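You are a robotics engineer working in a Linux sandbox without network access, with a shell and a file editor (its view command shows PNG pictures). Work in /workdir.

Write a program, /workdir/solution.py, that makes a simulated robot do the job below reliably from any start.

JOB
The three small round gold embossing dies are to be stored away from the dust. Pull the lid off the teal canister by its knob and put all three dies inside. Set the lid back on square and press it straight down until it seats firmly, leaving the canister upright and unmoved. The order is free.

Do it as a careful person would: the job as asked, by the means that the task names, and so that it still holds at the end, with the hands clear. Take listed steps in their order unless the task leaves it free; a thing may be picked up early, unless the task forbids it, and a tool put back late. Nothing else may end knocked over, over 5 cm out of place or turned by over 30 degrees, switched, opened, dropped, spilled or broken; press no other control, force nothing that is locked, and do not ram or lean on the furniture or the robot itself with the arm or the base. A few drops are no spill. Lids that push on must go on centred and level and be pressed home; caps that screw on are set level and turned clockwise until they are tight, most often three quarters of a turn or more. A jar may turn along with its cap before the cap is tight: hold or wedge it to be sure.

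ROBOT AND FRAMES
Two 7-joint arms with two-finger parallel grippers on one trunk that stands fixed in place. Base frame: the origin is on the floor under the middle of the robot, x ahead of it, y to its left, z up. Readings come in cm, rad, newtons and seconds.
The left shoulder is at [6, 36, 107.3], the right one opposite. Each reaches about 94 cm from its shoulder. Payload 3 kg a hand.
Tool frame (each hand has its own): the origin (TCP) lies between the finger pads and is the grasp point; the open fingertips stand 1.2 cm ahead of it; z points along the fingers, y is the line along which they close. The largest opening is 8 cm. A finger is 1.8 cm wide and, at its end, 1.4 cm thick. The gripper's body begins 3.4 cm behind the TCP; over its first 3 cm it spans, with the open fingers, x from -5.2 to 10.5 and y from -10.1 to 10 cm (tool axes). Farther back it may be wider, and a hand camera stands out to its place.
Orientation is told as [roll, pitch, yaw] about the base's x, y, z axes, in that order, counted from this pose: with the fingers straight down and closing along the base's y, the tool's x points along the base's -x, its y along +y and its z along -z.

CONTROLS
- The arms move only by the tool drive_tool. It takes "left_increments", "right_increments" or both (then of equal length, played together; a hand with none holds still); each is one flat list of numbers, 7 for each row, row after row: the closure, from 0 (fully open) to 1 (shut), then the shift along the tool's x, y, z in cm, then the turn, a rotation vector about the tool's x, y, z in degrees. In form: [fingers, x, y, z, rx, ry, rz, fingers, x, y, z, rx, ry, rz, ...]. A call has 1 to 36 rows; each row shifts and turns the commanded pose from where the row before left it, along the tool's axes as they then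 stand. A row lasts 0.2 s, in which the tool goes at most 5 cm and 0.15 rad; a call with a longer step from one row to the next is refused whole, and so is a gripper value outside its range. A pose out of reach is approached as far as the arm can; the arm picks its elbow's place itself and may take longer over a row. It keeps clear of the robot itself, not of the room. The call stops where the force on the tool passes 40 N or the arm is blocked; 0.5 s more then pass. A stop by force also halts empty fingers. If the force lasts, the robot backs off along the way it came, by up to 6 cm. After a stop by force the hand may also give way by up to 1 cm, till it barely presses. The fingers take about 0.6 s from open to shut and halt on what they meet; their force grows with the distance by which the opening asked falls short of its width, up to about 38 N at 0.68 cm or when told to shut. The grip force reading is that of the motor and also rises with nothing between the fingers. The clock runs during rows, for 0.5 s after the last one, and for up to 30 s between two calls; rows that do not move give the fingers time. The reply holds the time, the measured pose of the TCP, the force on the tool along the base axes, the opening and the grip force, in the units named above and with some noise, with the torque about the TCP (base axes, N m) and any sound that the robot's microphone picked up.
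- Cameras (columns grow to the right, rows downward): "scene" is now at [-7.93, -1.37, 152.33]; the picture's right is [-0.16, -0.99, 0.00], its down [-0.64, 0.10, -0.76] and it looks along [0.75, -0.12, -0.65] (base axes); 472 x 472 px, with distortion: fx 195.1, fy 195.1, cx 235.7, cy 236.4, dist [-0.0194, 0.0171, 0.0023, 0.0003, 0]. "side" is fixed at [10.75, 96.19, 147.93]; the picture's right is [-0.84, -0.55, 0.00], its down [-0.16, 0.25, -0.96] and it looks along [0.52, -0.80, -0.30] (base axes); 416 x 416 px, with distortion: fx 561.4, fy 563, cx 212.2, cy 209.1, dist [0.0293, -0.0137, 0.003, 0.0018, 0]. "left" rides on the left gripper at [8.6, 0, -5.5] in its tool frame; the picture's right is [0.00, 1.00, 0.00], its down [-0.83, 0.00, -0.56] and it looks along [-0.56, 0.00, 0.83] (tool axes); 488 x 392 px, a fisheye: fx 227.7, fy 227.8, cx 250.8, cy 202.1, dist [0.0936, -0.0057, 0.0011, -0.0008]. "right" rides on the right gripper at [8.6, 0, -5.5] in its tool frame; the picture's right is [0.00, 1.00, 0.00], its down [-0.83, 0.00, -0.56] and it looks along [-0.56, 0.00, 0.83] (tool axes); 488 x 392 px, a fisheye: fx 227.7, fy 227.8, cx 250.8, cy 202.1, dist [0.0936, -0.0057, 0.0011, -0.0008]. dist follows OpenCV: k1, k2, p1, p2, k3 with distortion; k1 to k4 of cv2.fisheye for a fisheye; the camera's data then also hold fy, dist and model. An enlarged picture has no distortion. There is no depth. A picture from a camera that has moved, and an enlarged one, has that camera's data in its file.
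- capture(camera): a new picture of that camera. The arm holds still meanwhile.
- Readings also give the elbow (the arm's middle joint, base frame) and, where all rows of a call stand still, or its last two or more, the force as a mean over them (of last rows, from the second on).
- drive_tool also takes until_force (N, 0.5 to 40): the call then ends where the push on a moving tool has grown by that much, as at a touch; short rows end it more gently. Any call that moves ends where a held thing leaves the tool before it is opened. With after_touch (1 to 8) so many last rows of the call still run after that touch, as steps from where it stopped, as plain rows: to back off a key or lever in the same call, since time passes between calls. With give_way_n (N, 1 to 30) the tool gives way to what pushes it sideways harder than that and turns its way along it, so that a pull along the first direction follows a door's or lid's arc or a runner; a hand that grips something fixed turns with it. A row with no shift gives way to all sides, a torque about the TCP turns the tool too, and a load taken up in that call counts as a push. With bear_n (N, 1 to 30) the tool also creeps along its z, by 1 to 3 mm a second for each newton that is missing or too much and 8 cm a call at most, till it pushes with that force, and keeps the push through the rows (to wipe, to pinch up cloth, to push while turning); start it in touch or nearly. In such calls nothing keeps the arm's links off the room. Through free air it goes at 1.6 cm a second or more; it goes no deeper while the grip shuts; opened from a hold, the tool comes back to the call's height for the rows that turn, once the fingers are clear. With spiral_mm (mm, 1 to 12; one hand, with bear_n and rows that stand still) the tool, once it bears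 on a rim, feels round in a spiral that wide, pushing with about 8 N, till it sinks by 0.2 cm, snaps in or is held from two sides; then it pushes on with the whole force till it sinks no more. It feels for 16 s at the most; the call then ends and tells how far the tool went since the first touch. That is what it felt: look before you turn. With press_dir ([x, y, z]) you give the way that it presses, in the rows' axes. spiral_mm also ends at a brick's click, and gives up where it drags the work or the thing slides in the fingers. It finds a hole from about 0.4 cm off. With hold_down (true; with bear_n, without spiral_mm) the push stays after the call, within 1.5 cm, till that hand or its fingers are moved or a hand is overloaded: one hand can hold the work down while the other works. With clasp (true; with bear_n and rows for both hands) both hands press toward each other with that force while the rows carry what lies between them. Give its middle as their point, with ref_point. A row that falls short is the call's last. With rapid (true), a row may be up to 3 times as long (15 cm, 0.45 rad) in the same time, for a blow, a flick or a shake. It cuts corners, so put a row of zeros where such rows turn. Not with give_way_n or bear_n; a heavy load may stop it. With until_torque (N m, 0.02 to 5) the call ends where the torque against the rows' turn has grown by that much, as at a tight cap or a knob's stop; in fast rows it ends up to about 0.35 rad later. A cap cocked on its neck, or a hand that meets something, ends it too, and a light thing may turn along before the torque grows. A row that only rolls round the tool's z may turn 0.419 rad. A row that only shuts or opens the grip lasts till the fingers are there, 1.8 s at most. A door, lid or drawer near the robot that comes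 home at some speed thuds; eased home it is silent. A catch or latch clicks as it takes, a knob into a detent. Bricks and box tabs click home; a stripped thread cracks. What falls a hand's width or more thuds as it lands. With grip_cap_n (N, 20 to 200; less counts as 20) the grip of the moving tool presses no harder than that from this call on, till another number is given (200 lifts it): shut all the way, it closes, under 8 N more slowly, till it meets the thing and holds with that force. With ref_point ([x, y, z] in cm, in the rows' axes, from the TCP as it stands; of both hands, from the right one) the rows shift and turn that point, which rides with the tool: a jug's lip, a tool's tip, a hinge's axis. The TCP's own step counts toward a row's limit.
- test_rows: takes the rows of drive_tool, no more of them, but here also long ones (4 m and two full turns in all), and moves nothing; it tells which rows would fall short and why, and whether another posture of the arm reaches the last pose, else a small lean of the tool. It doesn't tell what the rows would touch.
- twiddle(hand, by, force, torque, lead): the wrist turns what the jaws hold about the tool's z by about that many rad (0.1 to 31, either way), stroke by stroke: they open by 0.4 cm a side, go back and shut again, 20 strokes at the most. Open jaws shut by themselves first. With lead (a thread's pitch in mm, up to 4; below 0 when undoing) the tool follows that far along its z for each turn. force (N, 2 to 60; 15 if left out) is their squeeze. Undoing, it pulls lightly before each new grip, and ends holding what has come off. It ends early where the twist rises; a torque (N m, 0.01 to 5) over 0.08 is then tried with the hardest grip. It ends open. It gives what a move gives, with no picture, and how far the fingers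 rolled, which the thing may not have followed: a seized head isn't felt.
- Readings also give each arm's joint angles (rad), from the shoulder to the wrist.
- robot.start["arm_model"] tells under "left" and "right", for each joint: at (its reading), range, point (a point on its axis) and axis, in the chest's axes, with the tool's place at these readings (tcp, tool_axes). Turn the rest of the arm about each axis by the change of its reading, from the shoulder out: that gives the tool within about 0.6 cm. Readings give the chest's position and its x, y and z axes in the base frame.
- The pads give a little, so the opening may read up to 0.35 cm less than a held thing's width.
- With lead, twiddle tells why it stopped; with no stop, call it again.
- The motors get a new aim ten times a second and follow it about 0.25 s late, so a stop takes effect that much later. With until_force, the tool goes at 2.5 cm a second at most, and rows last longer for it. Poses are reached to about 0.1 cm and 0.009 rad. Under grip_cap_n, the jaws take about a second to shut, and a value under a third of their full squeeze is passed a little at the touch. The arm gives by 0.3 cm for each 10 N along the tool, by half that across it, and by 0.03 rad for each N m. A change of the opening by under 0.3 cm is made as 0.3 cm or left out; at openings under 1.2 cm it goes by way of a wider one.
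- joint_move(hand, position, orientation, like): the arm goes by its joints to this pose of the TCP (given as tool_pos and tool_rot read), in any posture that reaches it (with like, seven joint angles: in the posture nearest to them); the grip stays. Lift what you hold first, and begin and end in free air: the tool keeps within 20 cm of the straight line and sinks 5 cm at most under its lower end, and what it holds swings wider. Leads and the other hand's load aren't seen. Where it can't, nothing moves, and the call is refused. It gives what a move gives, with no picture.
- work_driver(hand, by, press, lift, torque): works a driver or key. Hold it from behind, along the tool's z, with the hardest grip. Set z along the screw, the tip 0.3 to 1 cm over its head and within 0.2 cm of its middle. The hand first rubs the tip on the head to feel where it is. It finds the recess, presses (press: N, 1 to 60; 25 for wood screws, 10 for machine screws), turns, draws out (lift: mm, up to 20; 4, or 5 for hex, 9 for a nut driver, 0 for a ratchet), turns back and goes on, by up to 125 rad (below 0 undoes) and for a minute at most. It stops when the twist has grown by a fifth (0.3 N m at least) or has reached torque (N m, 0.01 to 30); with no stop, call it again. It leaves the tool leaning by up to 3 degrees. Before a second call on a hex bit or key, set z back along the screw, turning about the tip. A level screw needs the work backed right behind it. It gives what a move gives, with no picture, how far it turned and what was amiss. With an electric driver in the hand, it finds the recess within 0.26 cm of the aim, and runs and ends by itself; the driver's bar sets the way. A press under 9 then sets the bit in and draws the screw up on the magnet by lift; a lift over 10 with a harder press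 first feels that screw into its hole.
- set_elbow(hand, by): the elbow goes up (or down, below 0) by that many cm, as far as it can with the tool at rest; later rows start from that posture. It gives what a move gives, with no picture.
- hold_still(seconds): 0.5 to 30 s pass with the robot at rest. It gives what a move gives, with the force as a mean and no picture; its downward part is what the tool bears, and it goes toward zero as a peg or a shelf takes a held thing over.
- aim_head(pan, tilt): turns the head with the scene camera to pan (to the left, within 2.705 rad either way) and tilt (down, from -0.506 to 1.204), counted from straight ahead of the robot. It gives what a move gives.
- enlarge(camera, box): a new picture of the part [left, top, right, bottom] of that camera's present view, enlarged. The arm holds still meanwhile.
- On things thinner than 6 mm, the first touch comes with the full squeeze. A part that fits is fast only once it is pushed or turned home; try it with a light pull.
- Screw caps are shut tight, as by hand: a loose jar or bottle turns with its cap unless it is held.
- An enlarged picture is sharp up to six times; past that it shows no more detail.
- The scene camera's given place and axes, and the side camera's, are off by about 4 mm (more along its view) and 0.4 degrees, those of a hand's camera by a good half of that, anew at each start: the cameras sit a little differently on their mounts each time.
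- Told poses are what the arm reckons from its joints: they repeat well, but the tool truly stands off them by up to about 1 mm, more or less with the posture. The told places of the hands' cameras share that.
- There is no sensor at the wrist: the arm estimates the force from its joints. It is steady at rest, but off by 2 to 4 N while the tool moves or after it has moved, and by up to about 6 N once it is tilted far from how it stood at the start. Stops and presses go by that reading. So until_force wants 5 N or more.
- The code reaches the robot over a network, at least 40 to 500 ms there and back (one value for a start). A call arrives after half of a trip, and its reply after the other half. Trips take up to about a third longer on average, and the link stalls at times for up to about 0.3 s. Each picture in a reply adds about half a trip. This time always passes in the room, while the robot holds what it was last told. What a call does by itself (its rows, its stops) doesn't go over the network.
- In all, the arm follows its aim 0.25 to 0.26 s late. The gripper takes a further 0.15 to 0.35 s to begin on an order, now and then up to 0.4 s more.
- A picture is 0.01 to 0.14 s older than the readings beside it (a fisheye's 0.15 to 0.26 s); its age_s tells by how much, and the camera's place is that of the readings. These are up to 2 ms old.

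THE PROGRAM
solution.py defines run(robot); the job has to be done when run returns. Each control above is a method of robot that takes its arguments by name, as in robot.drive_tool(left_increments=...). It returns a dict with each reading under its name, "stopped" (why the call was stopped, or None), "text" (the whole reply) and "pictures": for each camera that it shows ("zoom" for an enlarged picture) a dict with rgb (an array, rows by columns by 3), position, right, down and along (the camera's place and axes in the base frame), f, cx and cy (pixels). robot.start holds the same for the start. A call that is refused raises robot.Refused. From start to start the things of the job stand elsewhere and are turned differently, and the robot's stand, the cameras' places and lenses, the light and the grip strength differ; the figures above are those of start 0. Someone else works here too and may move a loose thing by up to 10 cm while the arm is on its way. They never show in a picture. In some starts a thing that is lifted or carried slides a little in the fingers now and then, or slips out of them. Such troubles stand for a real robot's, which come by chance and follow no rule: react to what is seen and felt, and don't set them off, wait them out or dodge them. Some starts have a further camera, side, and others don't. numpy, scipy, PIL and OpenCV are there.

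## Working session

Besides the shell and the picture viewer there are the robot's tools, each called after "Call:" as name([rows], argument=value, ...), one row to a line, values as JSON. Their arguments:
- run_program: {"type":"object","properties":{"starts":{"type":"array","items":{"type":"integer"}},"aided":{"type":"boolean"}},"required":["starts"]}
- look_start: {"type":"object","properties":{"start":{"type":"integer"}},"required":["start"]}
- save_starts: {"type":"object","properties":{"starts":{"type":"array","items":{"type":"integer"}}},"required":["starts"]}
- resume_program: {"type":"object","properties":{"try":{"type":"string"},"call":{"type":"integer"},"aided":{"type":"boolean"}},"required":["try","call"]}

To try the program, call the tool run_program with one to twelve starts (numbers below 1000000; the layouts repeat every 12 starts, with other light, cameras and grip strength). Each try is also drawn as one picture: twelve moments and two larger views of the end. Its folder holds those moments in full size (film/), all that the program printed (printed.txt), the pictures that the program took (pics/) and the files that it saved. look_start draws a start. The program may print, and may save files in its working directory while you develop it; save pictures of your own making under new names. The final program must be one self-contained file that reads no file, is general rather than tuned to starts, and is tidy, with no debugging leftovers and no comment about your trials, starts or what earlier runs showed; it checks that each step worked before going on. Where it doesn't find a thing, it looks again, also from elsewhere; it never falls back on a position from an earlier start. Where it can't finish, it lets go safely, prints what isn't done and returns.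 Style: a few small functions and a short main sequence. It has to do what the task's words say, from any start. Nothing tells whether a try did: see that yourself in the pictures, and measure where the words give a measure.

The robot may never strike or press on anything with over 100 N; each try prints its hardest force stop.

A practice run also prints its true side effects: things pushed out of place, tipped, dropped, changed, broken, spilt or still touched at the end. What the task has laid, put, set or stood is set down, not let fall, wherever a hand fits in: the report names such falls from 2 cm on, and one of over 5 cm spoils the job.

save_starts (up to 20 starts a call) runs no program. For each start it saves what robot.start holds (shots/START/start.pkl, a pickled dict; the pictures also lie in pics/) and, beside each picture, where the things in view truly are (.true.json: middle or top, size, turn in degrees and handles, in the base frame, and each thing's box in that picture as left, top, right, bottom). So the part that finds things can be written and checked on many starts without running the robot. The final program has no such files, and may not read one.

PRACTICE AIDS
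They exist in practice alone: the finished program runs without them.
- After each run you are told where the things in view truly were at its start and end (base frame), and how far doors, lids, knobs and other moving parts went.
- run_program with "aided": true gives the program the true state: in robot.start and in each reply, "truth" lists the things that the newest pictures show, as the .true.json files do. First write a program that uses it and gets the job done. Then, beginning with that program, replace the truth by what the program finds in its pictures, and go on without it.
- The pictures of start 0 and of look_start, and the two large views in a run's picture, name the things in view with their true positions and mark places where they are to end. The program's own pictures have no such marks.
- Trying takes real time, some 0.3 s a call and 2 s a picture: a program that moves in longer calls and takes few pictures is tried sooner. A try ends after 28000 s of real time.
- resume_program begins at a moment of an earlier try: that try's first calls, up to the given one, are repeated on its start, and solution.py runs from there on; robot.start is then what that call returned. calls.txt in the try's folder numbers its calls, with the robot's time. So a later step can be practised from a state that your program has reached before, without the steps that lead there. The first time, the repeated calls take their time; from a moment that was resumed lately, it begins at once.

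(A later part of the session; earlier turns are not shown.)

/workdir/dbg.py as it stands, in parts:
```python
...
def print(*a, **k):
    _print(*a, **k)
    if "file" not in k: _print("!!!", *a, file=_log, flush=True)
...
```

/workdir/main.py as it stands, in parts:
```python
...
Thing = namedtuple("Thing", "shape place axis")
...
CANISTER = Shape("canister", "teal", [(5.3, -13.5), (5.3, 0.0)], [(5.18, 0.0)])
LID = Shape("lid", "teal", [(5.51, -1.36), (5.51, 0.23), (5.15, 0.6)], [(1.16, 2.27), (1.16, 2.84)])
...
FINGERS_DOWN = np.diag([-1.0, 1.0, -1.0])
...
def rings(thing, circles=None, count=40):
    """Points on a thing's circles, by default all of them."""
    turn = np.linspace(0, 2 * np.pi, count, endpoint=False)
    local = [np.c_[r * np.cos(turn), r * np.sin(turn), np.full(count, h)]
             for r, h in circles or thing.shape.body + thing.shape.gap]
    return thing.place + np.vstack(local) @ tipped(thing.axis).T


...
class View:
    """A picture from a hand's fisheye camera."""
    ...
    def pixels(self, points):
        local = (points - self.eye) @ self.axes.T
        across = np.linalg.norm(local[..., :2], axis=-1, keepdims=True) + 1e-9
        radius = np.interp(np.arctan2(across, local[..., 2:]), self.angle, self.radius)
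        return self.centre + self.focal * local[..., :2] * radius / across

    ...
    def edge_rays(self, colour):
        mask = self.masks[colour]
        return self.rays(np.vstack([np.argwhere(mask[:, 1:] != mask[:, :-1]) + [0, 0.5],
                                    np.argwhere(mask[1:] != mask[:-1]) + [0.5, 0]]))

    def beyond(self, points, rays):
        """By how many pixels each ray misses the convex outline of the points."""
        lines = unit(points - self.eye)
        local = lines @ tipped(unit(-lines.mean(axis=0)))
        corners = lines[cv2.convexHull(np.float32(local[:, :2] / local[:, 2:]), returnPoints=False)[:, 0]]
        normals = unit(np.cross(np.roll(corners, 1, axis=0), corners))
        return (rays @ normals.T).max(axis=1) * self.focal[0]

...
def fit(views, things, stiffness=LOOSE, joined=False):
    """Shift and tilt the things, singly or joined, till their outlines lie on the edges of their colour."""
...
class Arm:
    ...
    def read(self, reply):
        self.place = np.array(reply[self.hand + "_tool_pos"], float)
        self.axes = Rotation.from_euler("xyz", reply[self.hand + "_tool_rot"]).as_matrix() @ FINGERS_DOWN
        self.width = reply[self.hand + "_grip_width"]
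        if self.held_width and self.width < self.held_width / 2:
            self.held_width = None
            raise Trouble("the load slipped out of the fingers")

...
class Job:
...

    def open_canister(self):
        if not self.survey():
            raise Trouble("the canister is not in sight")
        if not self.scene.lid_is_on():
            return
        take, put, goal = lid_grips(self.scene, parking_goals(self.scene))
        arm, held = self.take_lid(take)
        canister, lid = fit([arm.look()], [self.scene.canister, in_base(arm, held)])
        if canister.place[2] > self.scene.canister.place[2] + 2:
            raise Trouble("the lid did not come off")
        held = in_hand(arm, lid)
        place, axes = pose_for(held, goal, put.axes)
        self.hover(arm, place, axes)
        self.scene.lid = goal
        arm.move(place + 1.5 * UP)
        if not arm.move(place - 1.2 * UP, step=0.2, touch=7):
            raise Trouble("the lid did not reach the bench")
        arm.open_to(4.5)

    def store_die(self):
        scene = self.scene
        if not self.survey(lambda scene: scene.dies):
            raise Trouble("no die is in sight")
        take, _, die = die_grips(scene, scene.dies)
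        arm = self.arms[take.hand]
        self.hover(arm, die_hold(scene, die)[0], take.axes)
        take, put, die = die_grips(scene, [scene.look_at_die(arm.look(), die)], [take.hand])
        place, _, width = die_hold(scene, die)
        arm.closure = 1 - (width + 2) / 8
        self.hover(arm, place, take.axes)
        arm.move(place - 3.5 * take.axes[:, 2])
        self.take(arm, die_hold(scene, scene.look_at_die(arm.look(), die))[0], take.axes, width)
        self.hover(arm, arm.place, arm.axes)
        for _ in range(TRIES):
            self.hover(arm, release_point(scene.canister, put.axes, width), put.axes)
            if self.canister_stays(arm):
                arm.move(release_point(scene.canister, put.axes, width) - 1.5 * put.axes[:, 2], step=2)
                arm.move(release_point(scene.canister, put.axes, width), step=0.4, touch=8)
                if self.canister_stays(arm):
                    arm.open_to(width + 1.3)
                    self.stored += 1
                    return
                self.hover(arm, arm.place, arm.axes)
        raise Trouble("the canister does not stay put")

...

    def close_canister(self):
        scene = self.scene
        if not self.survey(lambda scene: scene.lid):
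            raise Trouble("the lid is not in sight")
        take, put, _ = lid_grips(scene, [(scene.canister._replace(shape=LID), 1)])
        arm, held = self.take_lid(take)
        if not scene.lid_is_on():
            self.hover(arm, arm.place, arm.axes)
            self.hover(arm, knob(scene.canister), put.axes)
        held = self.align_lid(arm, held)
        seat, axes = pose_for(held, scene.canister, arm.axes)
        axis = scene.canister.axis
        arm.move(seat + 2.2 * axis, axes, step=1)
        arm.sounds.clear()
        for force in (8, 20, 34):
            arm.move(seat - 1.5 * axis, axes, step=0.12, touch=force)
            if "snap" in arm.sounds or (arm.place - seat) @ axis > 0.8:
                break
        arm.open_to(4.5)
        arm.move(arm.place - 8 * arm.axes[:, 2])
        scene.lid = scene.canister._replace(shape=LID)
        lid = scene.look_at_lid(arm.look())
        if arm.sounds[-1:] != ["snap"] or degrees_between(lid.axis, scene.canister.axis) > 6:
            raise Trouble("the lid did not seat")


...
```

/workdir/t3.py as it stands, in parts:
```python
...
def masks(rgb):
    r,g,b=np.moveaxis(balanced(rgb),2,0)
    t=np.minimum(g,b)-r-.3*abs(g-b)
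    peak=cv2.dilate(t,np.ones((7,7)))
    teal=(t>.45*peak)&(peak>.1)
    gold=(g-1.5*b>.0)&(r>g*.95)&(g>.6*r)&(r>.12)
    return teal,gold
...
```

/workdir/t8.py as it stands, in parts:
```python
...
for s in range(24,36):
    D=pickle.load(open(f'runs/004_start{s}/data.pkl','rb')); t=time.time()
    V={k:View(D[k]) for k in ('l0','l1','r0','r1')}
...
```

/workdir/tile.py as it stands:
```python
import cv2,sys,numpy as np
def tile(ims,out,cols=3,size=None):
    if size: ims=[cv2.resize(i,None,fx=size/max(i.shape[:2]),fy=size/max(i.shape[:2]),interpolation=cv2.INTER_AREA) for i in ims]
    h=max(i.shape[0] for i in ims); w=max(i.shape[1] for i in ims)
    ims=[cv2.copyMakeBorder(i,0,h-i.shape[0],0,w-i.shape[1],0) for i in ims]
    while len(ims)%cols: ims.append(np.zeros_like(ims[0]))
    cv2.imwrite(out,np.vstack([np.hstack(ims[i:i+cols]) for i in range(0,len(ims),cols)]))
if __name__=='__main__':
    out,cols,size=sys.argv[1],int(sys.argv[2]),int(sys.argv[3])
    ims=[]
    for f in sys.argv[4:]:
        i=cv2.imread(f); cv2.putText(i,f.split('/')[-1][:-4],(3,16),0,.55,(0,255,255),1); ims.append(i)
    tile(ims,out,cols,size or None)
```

```bash
cd /workdir && sed -e 's/open_canister/OC/; s/close_canister/CC/; s/store_die/SD/; s/survey>look_from>//; s/>move//; s/, /,/g; s/\.0,/,/g; s/\.0\]/]/g' runs/014_start26/log.txt | grep -v -e go_home -e 'study_bench' | cut -c1-215
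```

```text
9  l OC>look view4 [('ter',[72.2,-11.8,97.3],7),('die',[74,2.4,91.3],0),('die',[60.6,-19.3,91.3],0),('die',[57.2,-1.2,91.3],0),('lid',[71.3,-11.8,104.8],7)] []
10  r OC>look view5 [('ter',[72.2,-11.8,97.3],7),('die',[74,2.4,91.3],0),('die',[60.6,-19.3,91.3],0),('die',[57.2,-1.2,91.3],0),('lid',[71.3,-11.8,104.8],7)] []
      scene 89.84 [ 71.3  -12.21 103.93] [-7.7 -1. ] lid [ 71.3  -12.21 103.93] dies [57.1  -1.69] [ 61.34 -19.13] [73.99  1.84] [ 95.52 -17.32] [99.11  0.71]
11 14.0 r OC>take_lid [69.59,-12.47,116.62] [-2,-8,20] F [-2,0.8,-0.8] w 5.6 q4 1.47 
12  r OC>take_lid>look view6 [('ter',[72.2,-11.8,97.3],7),('die',[74,2.4,91.3],0),('die',[60.6,-19.3,91.3],0),('die',[57.2,-1.2,91.3],0),('lid',[71.3,-11.8,104.8],7)] []
      fit canister [ 71.44 -12.21 103.83] [-8.4 -2.5] lid [ 71.77 -11.64 103.7 ] [-7.1 -0. ] m=0.98
13 15.7 r OC>take_lid [70.87,-11.59,110.47] [-2,-6,20] F [-3.3,2.3,-2.3] w 5.6 q4 1.51 
14  r OC>take_lid>look view7 [('ter',[72.2,-11.8,97.3],7),('die',[74,2.4,91.3],0),('die',[60.6,-19.3,91.3],0),('die',[57.2,-1.2,91.3],0),('lid',[71.3,-11.8,104.8],7)] []
      fit canister [ 71.47 -12.23 103.84] [-8.4 -2.6] lid [ 71.83 -11.64 103.63] [-7.4  0.4] m=0.98
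15 19.7 r OC>take_lid>take [71.47,-11.57,106.43] [-3,-7,20] F [-1.4,0.2,-1.5] w 5.6 q4 1.55 
16 21.9 r OC>take_lid>take>grasp [71.48,-11.59,106.5] [-3,-7,20] F [-3.3,1.1,-0.3] w 2.02 q4 1.55 
17 23.6 r OC>take_lid [71.26,-11.59,108.2] [-3,-7,20] F [-1.5,0,-2.3] w 2.02 q4 1.53 ['heard: pop']
18 24.7 r OC>take_lid [71.46,-11.54,111.56] [-3,-7,20] F [-1.7,1.9,-2.5] w 2.02 q4 1.46 
19  r OC>look view8 [('ter',[72.3,-11.9,97.3],7),('die',[74,2.4,91.3],0),('die',[60.6,-19.3,91.3],0),('die',[57.2,-1.2,91.3],0),('lid',[71.3,-11.7,109.9],8)] []
      fit canister [ 71.89 -11.88 103.72] [-7.1  0.1] lid [ 71.75 -11.56 108.8 ] [-8.3  1. ] m=0.90
20 27.4 r OC>hover [74.33,-36.34,111.81] [1,1,15] F [-2,1.8,-2.3] w 1.97 q4 1.36 
21 29.2 r OC [74.17,-36.02,95.43] [1,1,15] F [-1.8,0.5,-4.6] w 1.97 q4 1.62 
22 31.7 r OC [74.16,-35.99,94.16] [1,1,15] F [-0.8,0.3,0.2] w 1.97 q4 1.63 ["stopped in row 9 (right hand): the force on the tool changed by as much as was asked; the commanded pose now lies on the row's line,as far
23 33.3 r OC>open_to [74.16,-35.99,94.16] [1,1,15] F [-0.9,0.4,0.4] w 4.46 q4 1.63 
24 35.2 r withdraw>hover [74.36,-36.17,111.86] [1,1,15] F [-2.1,0.2,-1.9] w 4.46 q4 1.36 
26  l SD>look view9 [('ter',[72.3,-11.9,97.3],7),('die',[74,2.4,91.3],0),('die',[60.6,-19.3,91.3],0),('die',[57.2,-1.2,91.3],0),('lid',[73.8,-36.1,92.2],0)] []
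27  r SD>look view10 [('ter',[72.3,-11.9,97.3],7),('die',[74,2.4,91.3],0),('die',[60.6,-19.3,91.3],0),('die',[57.2,-1.2,91.3],0),('lid',[73.8,-36.1,92.2],0)] []
      scene 89.84 [ 71.52 -12.25 104.43] [-6.9  0.3] lid [ 74.31 -36.25  91.09] dies [74.86  2.83] [57.86 -0.83] [ 61.35 -19.15] [ 95.52 -17.21] [97.87  0.05]
28 43.5 r SD>hover [57.84,-0.82,112.61] [0,0,-11] F [-2,0.5,-2.8] w 7.97 q4 1.65 
29  r SD>look view11 [('ter',[72.3,-11.9,97.3],7),('die',[74,2.4,91.3],0),('die',[60.6,-19.3,91.3],0),('die',[57.2,-1.2,91.3],0),('lid',[73.8,-36.1,92.2],0)] []
      fit die [57.76 -1.29 89.71] [-0.6  0.2] m=0.77
30 46.7 r SD>hover [57.72,-1.27,112.34] [0,0,-11] F [-3.1,3,-1.6] w 3.17 q4 1.67 
31 48.6 r SD [57.79,-1.29,95.79] [0,0,-11] F [-1.2,-0.1,-3.5] w 3.17 q4 1.9 
32  r SD>look view12 [('ter',[72.3,-11.9,97.3],7),('die',[74,2.4,91.3],0),('die',[60.6,-19.3,91.3],0),('die',[57.2,-1.2,91.3],0),('lid',[73.8,-36.1,92.2],0)] []
      fit die [58.   -1.3  89.32] [-0.3  0.1] m=0.89
33 52.2 r SD>take [58.04,-1.34,92.4] [0,0,-11] F [-2.7,-1.2,0] w 3.17 q4 1.92 ['stops so far: 1,the hardest at 40 N','stopped in row 14 (right hand): the force on the tool passed its limit at 40 N (the readings are 
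34 54.2 r SD>take>grasp [58.03,-1.33,92.4] [0,0,-11] F [-2.7,-1,-1.1] w 1.15 q4 1.92 ['stops so far: 1,the hardest at 40 N']
35 56.3 r SD>hover [58,-1.39,112.45] [0,0,-11] F [-2.8,0.1,-3] w 1.15 q4 1.66 ['stops so far: 1,the hardest at 40 N']
36 58.1 r SD>hover [70.59,-12.24,112.4] [-3,-6,20] F [-3.8,1.5,-2.5] w 1.15 q4 1.48 ['stops so far: 1,the hardest at 40 N']
37  r SD>canister_stays>look view13 [('ter',[72.3,-11.9,97.3],7),('die',[74,2.4,91.3],0),('die',[60.6,-19.3,91.3],0),('die',[69.9,-12.4,111.2],7),('lid',[73.8,-36.1,92.2],0)] []
      fit canister [ 71.82 -11.82 103.72] [-7.2 -0. ] m=0.83
38 60.3 r SD [71.94,-11.71,102.69] [-3,-6,20] F [-2.8,0.1,-2.8] w 1.15 q4 1.58 ['stops so far: 1,the hardest at 40 N']
39 62.0 r SD [72.1,-11.8,101.32] [-3,-6,20] F [-2.4,0,-3.8] w 1.15 q4 1.59 ['stops so far: 1,the hardest at 40 N']
40  r SD>canister_stays>look view14 [('ter',[72.3,-11.9,97.3],7),('die',[74,2.4,91.3],0),('die',[60.6,-19.3,91.3],0),('die',[71.5,-12,100.2],7),('lid',[73.8,-36.1,92.2],0)] []
      fit canister [ 71.79 -11.79 103.79] [-7.2  0.1] m=0.96
41 64.0 r SD>open_to [72.1,-11.8,101.35] [-3,-6,20] F [-1.9,0.4,-1.8] w 2.46 q4 1.59 ['stops so far: 1,the hardest at 40 N']
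42 65.4 r withdraw>hover [70.88,-11.79,111.82] [-3,-6,20] F [-2.4,0.6,-1] w 2.46 q4 1.48 ['stops so far: 1,the hardest at 40 N']
44  l SD>look view15 [('ter',[72.4,-12,97.3],7),('die',[74,2.4,91.3],0),('die',[60.6,-19.3,91.3],0),('die',[70.1,-12,91.9],7),('lid',[73.8,-36.1,92.2],0)] []
45  r SD>look view16 [('ter',[72.4,-12,97.3],7),('die',[74,2.4,91.3],0),('die',[60.6,-19.3,91.3],0),('die',[70.1,-12,91.9],7),('lid',[73.8,-36.1,92.2],0)] []
      scene 89.84 [ 71.61 -12.24 104.36] [-6.9  0.1] lid [ 74.29 -36.2   91.1 ] dies [ 61.3  -19.12] [74.03  1.87] [ 95.4  -17.21] [98.17  0.3 ]
46 72.6 r SD>hover [58.97,-20.56,112.37] [0,-8,32] F [-3.3,1.2,-1.6] w 8.0 q4 2.08 ['stops so far: 1,the hardest at 40 N']
47  r SD>look view17 [('ter',[72.4,-12,97.3],7),('die',[74,2.4,91.3],0),('die',[60.6,-19.3,91.3],0),('die',[70.1,-12,91.9],7),('lid',[73.8,-36.1,92.2],0)] []
      fit die [ 61.19 -19.    89.78] [ 0. -0.] m=0.75
48 74.9 r SD>hover [58.78,-20.52,112.36] [-0,-8,32] F [-2.3,0.1,-0.3] w 3.17 q4 2.09 ['stops so far: 1,the hardest at 40 N']
49 76.7 r SD [60.72,-19.18,95.89] [-0,-8,32] F [-2.2,-0.4,-0.8] w 3.17 q4 2.22 ['stops so far: 1,the hardest at 40 N']
50  r SD>look view18 [('ter',[72.4,-12,97.3],7),('die',[74,2.4,91.3],0),('die',[60.6,-19.3,91.3],0),('die',[70.1,-12,91.9],7),('lid',[73.8,-36.1,92.2],0)] []
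      fit die [ 61.32 -18.88  89.36] [1.1 0.7] m=0.91
51 80.5 r SD>take [61.3,-18.92,92.51] [0,-8,32] F [-0.6,0.1,-0.7] w 3.17 q4 2.21 ['stops so far: 1,the hardest at 40 N',"stopped in row 14 (right hand): the force on the tool changed by as much as was asked; the com
52 82.6 r SD>take>grasp [61.31,-18.93,92.51] [-0,-8,32] F [-0.8,-0.3,-0.6] w 1.15 q4 2.21 ['stops so far: 1,the hardest at 40 N']
53 83.9 r SD>hover [60.08,-19.64,101.99] [0,-8,32] F [-1.7,0.6,-1.7] w 0.0 q4 2.19 ['stops so far: 1,the hardest at 40 N','stopped in row 3 (right hand): the held thing left the tool; the commanded pose is now the m
!!! SD: the load slipped out of the fingers
54 85.3 r withdraw>hover [58.87,-20.36,112.39] [0,-8,32] F [-2.6,1.4,-1.5] w 0.0 q4 2.08 ['stops so far: 1,the hardest at 40 N']
56  l SD>look view19 [('ter',[72.4,-12,97.3],7),('die',[74,2.4,91.3],0),('die',[60.2,-19.3,91.3],0),('die',[70.1,-12,91.9],7),('lid',[73.8,-36.1,92.2],0)] []
57  r SD>look view20 [('ter',[72.4,-12,97.3],7),('die',[74,2.4,91.3],0),('die',[60.2,-19.3,91.3],0),('die',[70.1,-12,91.9],7),('lid',[73.8,-36.1,92.2],0)] []
      scene 89.84 [ 71.57 -12.33 104.51] [-7.  0.] lid [ 74.35 -36.26  91.09] dies [ 60.94 -19.19] [75.    2.81] [ 95.65 -17.53] [98.37  0.55]
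58 91.7 r SD>hover [58.55,-20.62,112.48] [0,-8,32] F [-3,0.7,-1.7] w 8.0 q4 2.09 ['stops so far: 1,the hardest at 40 N']
59  r SD>look view21 [('ter',[72.4,-12,97.3],7),('die',[74,2.4,91.3],0),('die',[60.2,-19.3,91.3],0),('die',[70.1,-12,91.9],7),('lid',[73.8,-36.1,92.2],0)] []
      fit die [ 60.73 -19.06  89.78] [-0.   0.1] m=0.74
60 93.9 r SD>hover [58.06,-19.9,112.54] [-0,-8,17] F [-1.5,1,-2.1] w 3.23 q4 2.1 ['stops so far: 1,the hardest at 40 N']
61 95.8 r SD [60.16,-19.22,95.83] [-0,-8,17] F [-0.7,0.3,-3.2] w 3.23 q4 2.24 ['stops so far: 1,the hardest at 40 N']
62  r SD>look view22 [('ter',[72.4,-12,97.3],7),('die',[74,2.4,91.3],0),('die',[60.2,-19.3,91.3],0),('die',[70.1,-12,91.9],7),('lid',[73.8,-36.1,92.2],0)] []
      fit die [ 60.95 -19.1   89.36] [0.8 0.6] m=0.89
63 99.7 r SD>take [60.98,-19.16,92.51] [0,-8,17] F [-3.2,1.1,-1.1] w 3.23 q4 2.23 ['stops so far: 1,the hardest at 40 N',"stopped in row 15 (right hand): the force on the tool changed by as much as was asked; the co
64 101.8 r SD>take>grasp [60.98,-19.16,92.51] [0,-8,17] F [-3.1,1,-1.5] w 1.15 q4 2.23 ['stops so far: 1,the hardest at 40 N']
65 103.9 r SD>hover [58.2,-19.96,112.57] [0,-8,17] F [-3.3,-0.3,-3.2] w 1.15 q4 2.1 ['stops so far: 1,the hardest at 40 N']
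66 106.3 r SD>hover [70.69,-12.46,112.57] [-2,-7,20] F [-1.9,-0.1,-4.4] w 1.15 q4 1.49 ['stops so far: 1,the hardest at 40 N']
67  r SD>canister_stays>look view23 [('ter',[72.4,-12,97.3],7),('die',[74,2.4,91.3],0),('die',[69.9,-12.7,111.4],3),('die',[70.1,-12,91.9],7),('lid',[73.8,-36.1,92.2],0)] []
      fit canister [ 71.93 -11.87 103.67] [-7.2 -0.1] m=0.81
68 107.7 r SD>hover [70.97,-11.74,111.66] [-2,-7,20] F [-2.4,-0.8,-4.2] w 1.15 q4 1.48 ['stops so far: 1,the hardest at 40 N']
69  r SD>canister_stays>look view24 [('ter',[72.4,-12,97.3],7),('die',[74,2.4,91.3],0),('die',[70.2,-12,110.5],3),('die',[70.1,-12,91.9],7),('lid',[73.8,-36.1,92.2],0)] []
      fit canister [ 71.95 -11.87 103.66] [-7.2 -0.1] m=0.82
70 109.8 r SD [72,-11.95,102.59] [-2,-7,20] F [-2.6,-0.8,-1.6] w 1.15 q4 1.59 ['stops so far: 1,the hardest at 40 N']
71 111.5 r SD [72.29,-11.87,101.23] [-2,-7,20] F [-2.5,0.8,-2.2] w 1.15 q4 1.59 ['stops so far: 1,the hardest at 40 N']
72  r SD>canister_stays>look view25 [('ter',[72.4,-12,97.3],7),('die',[74,2.4,91.3],0),('die',[71.5,-12.1,100.1],3),('die',[70.1,-12,91.9],7),('lid',[73.8,-36.1,92.2],0)] []
      fit canister [ 71.87 -11.83 103.78] [-7.3  0.1] m=0.97
73 114.0 r SD>open_to [72.29,-11.87,101.25] [-2,-7,20] F [-2.5,0.8,-0.9] w 2.46 q4 1.59 ['stops so far: 1,the hardest at 40 N']
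74 115.6 r withdraw>hover [70.99,-11.8,111.76] [-2,-7,20] F [-0.8,1.5,-1.6] w 2.46 q4 1.48 ['stops so far: 1,the hardest at 40 N']
76  l SD>look view26 [('ter',[72.1,-12.1,97.3],7),('die',[74,2.4,91.3],0),('die',[73.7,-12.4,92.5],151),('die',[69.8,-11.9,91.9],7),('lid',[73.8,-36.1,92.2],0)] []
77  r SD>look view27 [('ter',[72.1,-12.1,97.3],7),('die',[74,2.4,91.3],0),('die',[73.7,-12.4,92.5],151),('die',[69.8,-11.9,91.9],7),('lid',[73.8,-36.1,92.2],0)] []
      scene 89.84 [ 71.28 -12.42 104.37] [-6.8  0.2] lid [ 74.3  -36.26  91.09] dies [74.88  2.72] [ 95.57 -17.37] [97.99  0.35]
78 123.7 l SD>hover [73.09,7.77,112.29] [0,-15,-71] F [-0.4,0.4,0.1] w 8.0 q4 1.35 ['stops so far: 1,the hardest at 40 N']
79  l SD>look view28 [('ter',[72.1,-12.1,97.3],7),('die',[74,2.4,91.3],0),('die',[73.7,-12.4,92.5],151),('die',[69.8,-11.9,91.9],7),('lid',[73.8,-36.1,92.2],0)] []
      fit die [74.03  2.23 89.79] [-0.3 -0.1] m=0.77
80 125.5 l SD>hover [72.32,7.34,112.45] [0,-15,-71] F [1.2,0.1,0.1] w 3.23 q4 1.38 ['stops so far: 1,the hardest at 40 N']
81 127.3 l SD [73.69,3.04,95.85] [-0,-15,-71] F [-0.2,0.7,-0.5] w 3.23 q4 1.46 ['stops so far: 1,the hardest at 40 N']
82  l SD>look view29 [('ter',[72.1,-12.1,97.3],7),('die',[74,2.4,91.3],0),('die',[73.7,-12.4,92.5],151),('die',[69.8,-11.9,91.9],7)] []
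      fit die [74.06  1.99 89.4 ] [-0.4 -2. ] m=0.92
83 131.4 l SD>take [74.11,2.07,92.55] [0,-15,-72] F [-0.1,0.3,0.9] w 3.23 q4 1.42 ['stops so far: 1,the hardest at 40 N',"stopped in row 15 (left hand): the force on the tool changed by as much as was asked; the com
84 133.5 l SD>take>grasp [74.11,2.08,92.55] [-0,-15,-72] F [0.1,0.3,0.5] w 1.15 q4 1.42 ['stops so far: 1,the hardest at 40 N']
85 135.5 l SD>hover [72.42,7.1,112.36] [-0,-15,-72] F [0.7,0.1,-1.8] w 1.15 q4 1.37 ['stops so far: 1,the hardest at 40 N']
86 138.4 l SD>hover [67.7,-12.12,112.35] [1,-22,-7] F [0.1,0.2,-1.2] w 1.15 q4 1.21 ['stops so far: 1,the hardest at 40 N']
87  l SD>canister_stays>look view30 [('ter',[72.1,-12.1,97.3],7),('die',[67.6,-12.1,110.9],6),('die',[73.7,-12.4,92.5],151),('die',[69.8,-11.9,91.9],7),('lid',[73.8,-36.1,92.2],0)] []
      fit canister [ 65.63 -12.35 111.64] [-17.2  -2.4] m=0.49
88  r SD>canister_stays>look view31 [('ter',[72.1,-12.1,97.3],7),('die',[67.6,-12.1,110.9],6),('die',[73.7,-12.4,92.5],151),('die',[69.8,-11.9,91.9],7),('lid',[73.8,-36.1,92.2],0)] []
89 140.5 l SD>hover [68.41,-11.68,111.74] [1,-22,-6] F [0.8,0.4,-0.9] w 1.15 q4 1.2 ['stops so far: 1,the hardest at 40 N']
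90  l SD>canister_stays>look view32 [('ter',[72.1,-12.1,97.3],7),('die',[68.3,-11.6,110.3],6),('die',[73.7,-12.4,92.5],151),('die',[69.8,-11.9,91.9],7),('lid',[73.8,-36.1,92.2],0)] []
      fit canister [ 66.45 -12.21 110.77] [-16.   -1.6] m=0.52
91  r SD>canister_stays>look view33 [('ter',[72.1,-12.1,97.3],7),('die',[68.3,-11.6,110.3],6),('die',[73.7,-12.4,92.5],151),('die',[69.8,-11.9,91.9],7),('lid',[73.8,-36.1,92.2],0)] []
92 143.4 l SD [71.46,-12.1,103.87] [1,-22,-6] F [0.3,1.1,0] w 1.15 q4 1.16 ['stops so far: 1,the hardest at 40 N']
93 145.1 l SD [71.99,-12.09,102.62] [1,-22,-6] F [0.8,0.8,-0.3] w 1.15 q4 1.14 ['stops so far: 1,the hardest at 40 N']
94  l SD>canister_stays>look view34 [('ter',[72.1,-12.1,97.3],7),('die',[71.9,-12.1,101.1],6),('die',[73.7,-12.4,92.5],151),('die',[69.8,-11.9,91.9],7),('lid',[73.8,-36.1,92.2],0)] []
      fit canister [ 71.2  -12.27 103.84] [-6.6 -0.2] m=0.99
95 147.1 l SD>open_to [71.99,-12.09,102.61] [1,-22,-6] F [0.9,0.5,0.5] w 2.45 q4 1.14 ['stops so far: 1,the hardest at 40 N']
96 148.5 l withdraw>hover [68.33,-11.77,111.79] [1,-22,-6] F [-0.4,0.2,0.4] w 2.45 q4 1.19 ['stops so far: 1,the hardest at 40 N']
98  l CC>look view35 [('ter',[72,-12.1,97.3],7),('die',[71.6,-9.2,92.9],21),('die',[74.9,-12.5,92.6],129),('die',[69.7,-11.8,91.9],7),('lid',[73.8,-36.1,92.2],0)] []
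99  r CC>look view36 [('ter',[72,-12.1,97.3],7),('die',[71.6,-9.2,92.9],21),('die',[74.9,-12.5,92.6],129),('die',[69.7,-11.8,91.9],7),('lid',[73.8,-36.1,92.2],0)] []
      scene 89.84 [ 71.27 -12.35 104.26] [-6.3  0.4] lid [ 74.34 -36.27  91.09] dies [ 95.26 -17.26] [97.52  0.15]
100 156.7 r CC>take_lid [74.48,-36.25,112.28] [0,1,15] F [-2.4,1.1,0.7] w 5.6 q4 1.35 ['stops so far: 1,the hardest at 40 N']
101  r CC>take_lid>look view37 [('ter',[72,-12.1,97.3],7),('die',[71.6,-9.2,92.9],21),('die',[74.9,-12.5,92.6],129),('die',[69.7,-11.8,91.9],7),('lid',[73.8,-36.1,92.2],0)] []
      fit lid [ 74.16 -36.05  91.  ] [0.5 0.5] m=0.99
102 158.7 r CC>take_lid [74.25,-35.99,97.72] [0,1,15] F [-3.5,0.1,-1.6] w 5.6 q4 1.61 ['stops so far: 1,the hardest at 40 N']
103  r CC>take_lid>look view38 [('ter',[72,-12.1,97.3],7),('die',[71.6,-9.2,92.9],21),('die',[74.9,-12.5,92.6],129),('die',[69.7,-11.8,91.9],7),('lid',[73.8,-36.1,92.2],0)] []
      fit lid [ 74.07 -36.03  91.07] [-0.4 -0. ] m=0.99
104 162.4 r CC>take_lid>take [74.09,-36.06,93.89] [-0,-0,15] F [-2.3,0.6,0.6] w 5.6 q4 1.66 ['stops so far: 1,the hardest at 40 N']
105 165.1 r CC>take_lid>take>grasp [74.09,-36.05,93.89] [-0,-0,15] F [-2.3,0.5,0.7] w 2.02 q4 1.66 ['stops so far: 1,the hardest at 40 N']
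106 166.8 r CC>take_lid [74.06,-36.05,95.69] [-0,-0,15] F [-3.3,0.5,-3.8] w 2.02 q4 1.65 ['stops so far: 1,the hardest at 40 N']
107 167.8 r CC>take_lid [74.07,-36.05,98.94] [-0,-0,15] F [-3.2,1.6,-2.7] w 2.02 q4 1.62 ['stops so far: 1,the hardest at 40 N']
108 169.5 r CC>hover [73.99,-35.97,112.23] [-0,-0,15] F [-0.8,1.8,-1.7] w 2.02 q4 1.4 ['stops so far: 1,the hardest at 40 N']
109 171.7 r CC>hover [70.4,-12.37,112.2] [-2,-6,21] F [-2.1,0.7,-2.1] w 2.02 q4 1.49 ['stops so far: 1,the hardest at 40 N']
110 172.8 r CC>align_lid [70.92,-12.28,112.08] [-3,-6,20] F [-3,0,-2] w 2.02 q4 1.46 ['stops so far: 1,the hardest at 40 N']
111  r CC>align_lid>look view39 [('ter',[72,-12.1,97.3],7),('die',[71.6,-9.2,92.9],21),('die',[74.9,-12.5,92.6],129),('die',[69.7,-11.8,91.9],7),('lid',[70.8,-12.4,110.4],6)] []
      fit canister [ 71.6  -11.97 103.67] [-6.9  0.2] lid [ 71.18 -12.26 109.34] [-7.   0.6] m=0.90
112 174.2 r CC>align_lid [71.36,-12.06,111.46] [-2,-6,20] F [-3,1.8,-2.8] w 2.02 q4 1.46 ['stops so far: 1,the hardest at 40 N']
113  r CC>align_lid>look view40 [('ter',[72,-12.1,97.3],7),('die',[71.6,-9.2,92.9],21),('die',[74.9,-12.5,92.6],129),('die',[69.7,-11.8,91.9],7),('lid',[71.2,-12.1,109.7],6)] []
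      fit canister [ 71.57 -11.93 103.56] [-6.9  0.3] lid [ 71.57 -12.01 108.64] [-6.8  0.2] m=0.90
114 176.1 r CC [71.07,-11.96,108.52] [-2,-6,20] F [-1.8,0.8,-0.6] w 2.02 q4 1.53 ['stops so far: 1,the hardest at 40 N']
115 181.1 r CC [71.26,-11.97,106.48] [-3,-6,20] F [-1.4,0.1,-1.1] w 2.02 q4 1.55 ['heard: snap','stops so far: 1,the hardest at 40 N',"stopped in row 22 (right hand): the force on the tool changed by as much as was 
116 182.7 r CC>open_to [71.25,-11.97,106.48] [-3,-6,20] F [-3.8,0.6,-1.7] w 4.51 q4 1.56 ['stops so far: 1,the hardest at 40 N']
117 184.2 r CC [70.35,-11.89,114.49] [-3,-6,20] F [-2.1,0.7,-1] w 4.51 q4 1.44 ['stops so far: 1,the hardest at 40 N']
118  r CC>look view41 [('ter',[72,-12.1,97.3],7),('die',[71.6,-9.2,92.9],21),('die',[74.9,-12.5,92.6],129),('die',[69.7,-11.8,91.9],7),('lid',[71.1,-12.1,104.8],7)] []
      fit canister [ 71.66 -11.9  103.45] [-6.8  0.5] lid [ 71.61 -11.97 103.63] [-7.  0.] m=0.99
```

```bash
cd /workdir && cat > ov.py <<'EOF'
import pickle,sys
from main import *
from tile import tile
def overlay(c,things=(),k=2,colour=None):
    v=View(c); o=cv2.resize(c['rgb'][...,::-1],None,fx=k,fy=k,interpolation=cv2.INTER_CUBIC)
    for col,bgr in (('teal',(0,0,255)),('gold',(255,0,255))):
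        for p in v.pixels(v.eye+v.edge_rays(col)): cv2.circle(o,tuple(int(round(x)) for x in (p+.5)*k-.5),0,bgr,-1)
    for t in things:
        for p in v.pixels(rings(t,count=90)): cv2.circle(o,tuple(int(round(x)) for x in (p+.5)*k-.5),1,(0,255,255),-1)
    return o
if __name__=='__main__':
    V=pickle.load(open(f'runs/{sys.argv[1]}/views.pkl','rb'))
    ims=[overlay(V[int(i)]) for i in sys.argv[2:]]
    tile(ims,'v/a.png',min(len(ims),2 if len(ims)<5 else 3),640 if len(ims)<5 else 460)
EOF
python3 ov.py 014_start26 30 12 9 10
```

```text
(no output)
```

View /workdir/v/a.png

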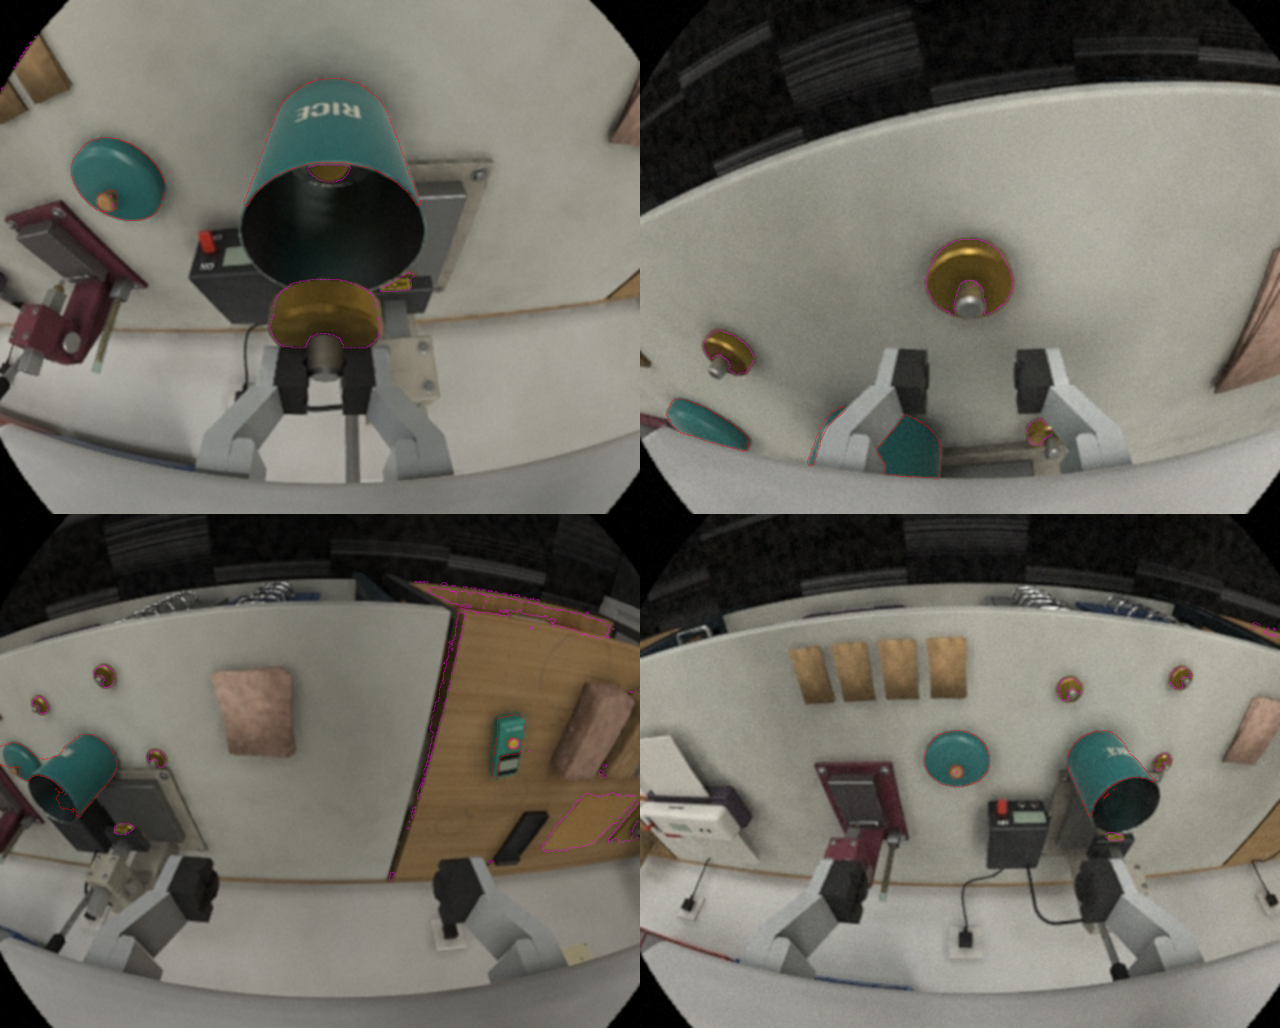

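```bash
cd /workdir && cat > t9.py <<'EOF'
import pickle,json,itertools
from main import *
from tile import tile
from scipy.sparse import lil_matrix
np.set_printoptions(precision=2,suppress=True,linewidth=200)
def toolview(c,h):
    r=c['reading']; R=Rotation.from_euler('xyz',r[h+'_tool_rot']).as_matrix()@FINGERS_DOWN
    v=View(c); v.eye=(v.eye-r[h+'_tool_pos'])@R; v.axes=v.axes@R; return v
data=[]
for s in range(24,36):
    D=pickle.load(open(f'runs/004_start{s}/data.pkl','rb'))
    for h in('left','right'):
        cs=[D[h[0]+'0'],D[h[0]+'1']]; v=toolview(cs[0],h)
        st=cv2.imread(f'runs/004_start{s}/pics/000_{h}.png')[...,::-1]
        g=np.max([cv2.GaussianBlur(im.astype(np.float32).mean(2),(0,0),.7)/np.percentile(im.mean(2),80) for im in[c['rgb'] for c in cs]+[st]],0)
        v.masks['black']=g<.5; v.g=g; e=v.edge_rays('black')
        data.append((s,h,v,e))
print(data[0][2].eye,data[0][2].axes)
def pads(p): return [np.array([(x,sd*y,z) for x in(-p[0],p[0]) for y in (p[1],p[2]) for z in(p[3],p[4])]) for sd in(-1,1)]
def miss(v,p,o,e): return np.min([v.beyond(q-o,e) for q in pads(p)],0)
p0=np.array([.9,4,4.9,1.2,-1.2]); N=5; x=np.r_[p0,np.zeros(3*len(data))]
for w in (5,2,1):
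    E=[e[abs(miss(v,x[:N],x[N+3*i:N+3*i+3],e))<3*w] for i,(s,h,v,e) in enumerate(data)]
    def res(x):
        out=[(x[:N]-p0)*[30,1,1,30,1]]
        for i,(s,h,v,e) in enumerate(data):
            o=x[N+3*i:N+3*i+3]; g=miss(v,x[:N],o,E[i])/w; out.append(np.r_[np.sign(g)*np.sqrt(np.log1p(g*g)),o*4])
        return out
    o=res(x); S=lil_matrix((sum(map(len,o)),len(x))); S[:,:N]=1; r=N
    for i in range(len(data)): S[r:r+len(o[i+1]),N+3*i:N+3*i+3]=1; r+=len(o[i+1])
    x=least_squares(lambda x:np.concatenate(res(x)),x,jac_sparsity=S,max_nfev=30).x
    print(x[:N],x[N:].reshape(-1,3).mean(0),x[N:].reshape(-1,3).std(0))
ims=[]
for i,(s,h,v,e) in enumerate(data):
    o=x[N+3*i:N+3*i+3]
    if h=='right':
        D=pickle.load(open(f'runs/004_start{s}/data.pkl','rb')); c=D['c1']; R=Rotation.from_euler('xyz',c['reading']['right_tool_rot']).as_matrix()@FINGERS_DOWN
        AX=np.array([-np.sin(np.radians(7)),0,np.cos(np.radians(7))]); T={t['name']:t for t in c['truth']}
        can=Thing(CANISTER,np.array(T['canister']['centre'])+6.75*AX,AX); th=[can]+([Thing(LID,np.array(T['lid']['centre'])-.8*AX,AX)] if 'lid' in T and T['lid']['centre'][2]>100 else [])
        f=fit([View(c)],th,1.); print(s,o,(can.place-f[0].place)@R,'diff',o-(can.place-f[0].place)@R)
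    if i in(0,1,5,13):
        im=cv2.resize(np.uint8(np.clip(v.g*200,0,255)),None,fx=4,fy=4,interpolation=cv2.INTER_CUBIC); im=cv2.cvtColor(im,cv2.COLOR_GRAY2BGR)
        for q in pads(x[:N]): cv2.polylines(im,[cv2.convexHull(np.int32((v.pixels(q-o)+.5)*4))],True,(0,0,255),1)
        ims+=[im[960:1320,380:760],im[960:1320,1240:1620]]
tile(ims,'v/a.png',4)
EOF
python3 t9.py
```

```text
[ 8.56  0.06 -5.46] [[-0.    1.    0.  ]
 [-0.83 -0.   -0.56]
 [-0.56 -0.    0.83]]
[ 0.96  4.04  4.77  1.29 -0.77] [-0.19  0.07 -0.2 ] [0.19 0.12 0.16]
[ 0.95  4.07  4.81  1.25 -0.65] [-0.12  0.07 -0.12] [0.2  0.12 0.17]
[ 0.92  4.06  4.86  1.23 -0.55] [-0.06  0.07 -0.06] [0.2  0.11 0.18]
24 [-0.19  0.04  0.18] [-0.22  0.03  0.15] diff [0.03 0.01 0.04]
25 [ 0.03  0.15 -0.08] [ 0.09  0.1  -0.2 ] diff [-0.06  0.05  0.12]
26 [ 0.28 -0.15 -0.23] [ 0.41  0.03 -0.4 ] diff [-0.13 -0.18  0.16]
27 [-0.13  0.08 -0.14] [-0.13  0.19 -0.31] diff [-0.01 -0.11  0.17]
28 [0.1  0.13 0.02] [ 0.06  0.11 -0.02] diff [0.04 0.01 0.03]
29 [-0.26  0.1   0.15] [-0.22  0.1  -0.06] diff [-0.04 -0.    0.21]
30 [ 0.07 -0.09 -0.06] [ 0.11 -0.06 -0.09] diff [-0.04 -0.04  0.03]
31 [-0.25  0.12  0.12] [-0.24  0.19 -0.09] diff [-0.01 -0.07  0.22]
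32 [-0.24  0.17 -0.36] [-0.24  0.24 -0.38] diff [ 0.   -0.08  0.02]
33 [-0.   -0.01  0.02] [0.02 0.   0.14] diff [-0.02 -0.01 -0.11]
34 [-0.05  0.21 -0.39] [-0.01  0.32 -0.56] diff [-0.04 -0.1   0.17]
35 [ 0.01  0.15 -0.19] [ 0.08  0.14 -0.26] diff [-0.07  0.02  0.07]
```

View /workdir/v/a.png

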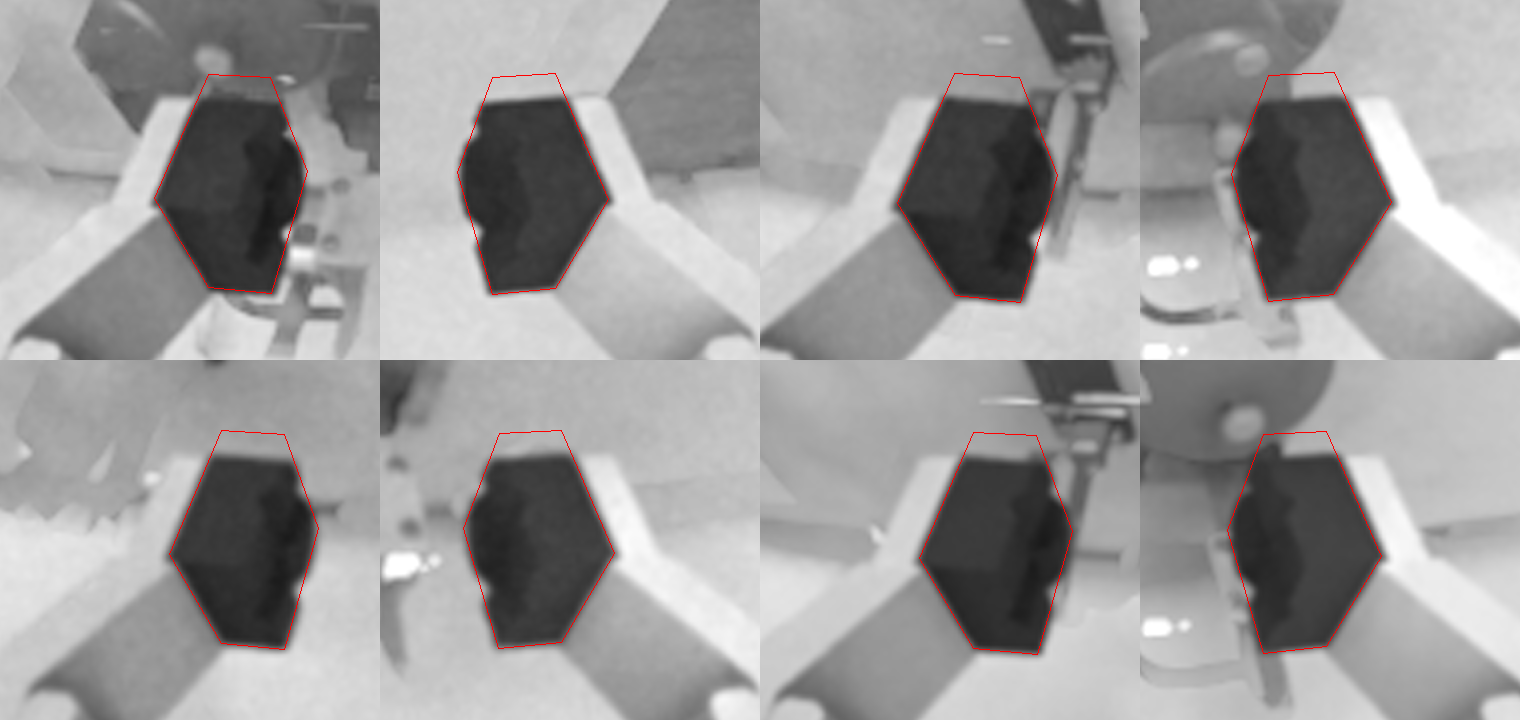

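```bash
cd /workdir && sed -i 's/p0=np.array(\[.9,4,4.9,1.2,-1.2\])/p0=np.array([.9,4,4.85,.85,-.65])/; s/\[30,1,1,30,1\]/[1,1,1,1,1]/; s/g<.5; v.g/g<.42; v.g/; s/for w in (5,2,1)/for w in (4,2,1,1)/' t9.py && python3 t9.py
```

```text
[ 8.56  0.06 -5.46] [[-0.    1.    0.  ]
 [-0.83 -0.   -0.56]
 [-0.56 -0.    0.83]]
[ 0.82  4.03  4.92  1.12 -0.45] [-0.01  0.07 -0.  ] [0.2  0.11 0.17]
[ 0.82  4.02  4.92  1.09 -0.45] [-0.01  0.07 -0.  ] [0.2  0.11 0.18]
[ 0.83  4.03  4.92  1.07 -0.44] [-0.01  0.07 -0.  ] [0.2  0.11 0.18]
[ 0.83  4.03  4.92  1.07 -0.44] [-0.01  0.07 -0.  ] [0.2  0.11 0.18]
24 [-0.15  0.05  0.26] [-0.22  0.03  0.15] diff [0.07 0.01 0.11]
25 [ 0.08  0.15 -0.02] [ 0.09  0.1  -0.2 ] diff [-0.    0.05  0.18]
26 [ 0.35 -0.15 -0.17] [ 0.41  0.03 -0.4 ] diff [-0.06 -0.18  0.23]
27 [-0.09  0.08 -0.08] [-0.13  0.19 -0.31] diff [ 0.04 -0.11  0.23]
28 [0.16 0.13 0.08] [ 0.06  0.11 -0.02] diff [0.1  0.01 0.1 ]
29 [-0.2   0.09  0.2 ] [-0.22  0.1  -0.06] diff [ 0.02 -0.    0.26]
30 [ 0.12 -0.1   0.  ] [ 0.11 -0.06 -0.09] diff [ 0.01 -0.04  0.09]
31 [-0.21  0.12  0.19] [-0.24  0.19 -0.09] diff [ 0.03 -0.07  0.28]
32 [-0.18  0.17 -0.31] [-0.24  0.24 -0.38] diff [ 0.06 -0.07  0.07]
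33 [ 0.04 -0.01  0.09] [0.02 0.   0.14] diff [ 0.03 -0.01 -0.04]
34 [-0.    0.22 -0.32] [-0.01  0.32 -0.56] diff [ 0.01 -0.1   0.24]
35 [ 0.08  0.15 -0.12] [ 0.08  0.14 -0.26] diff [0.   0.02 0.14]
```

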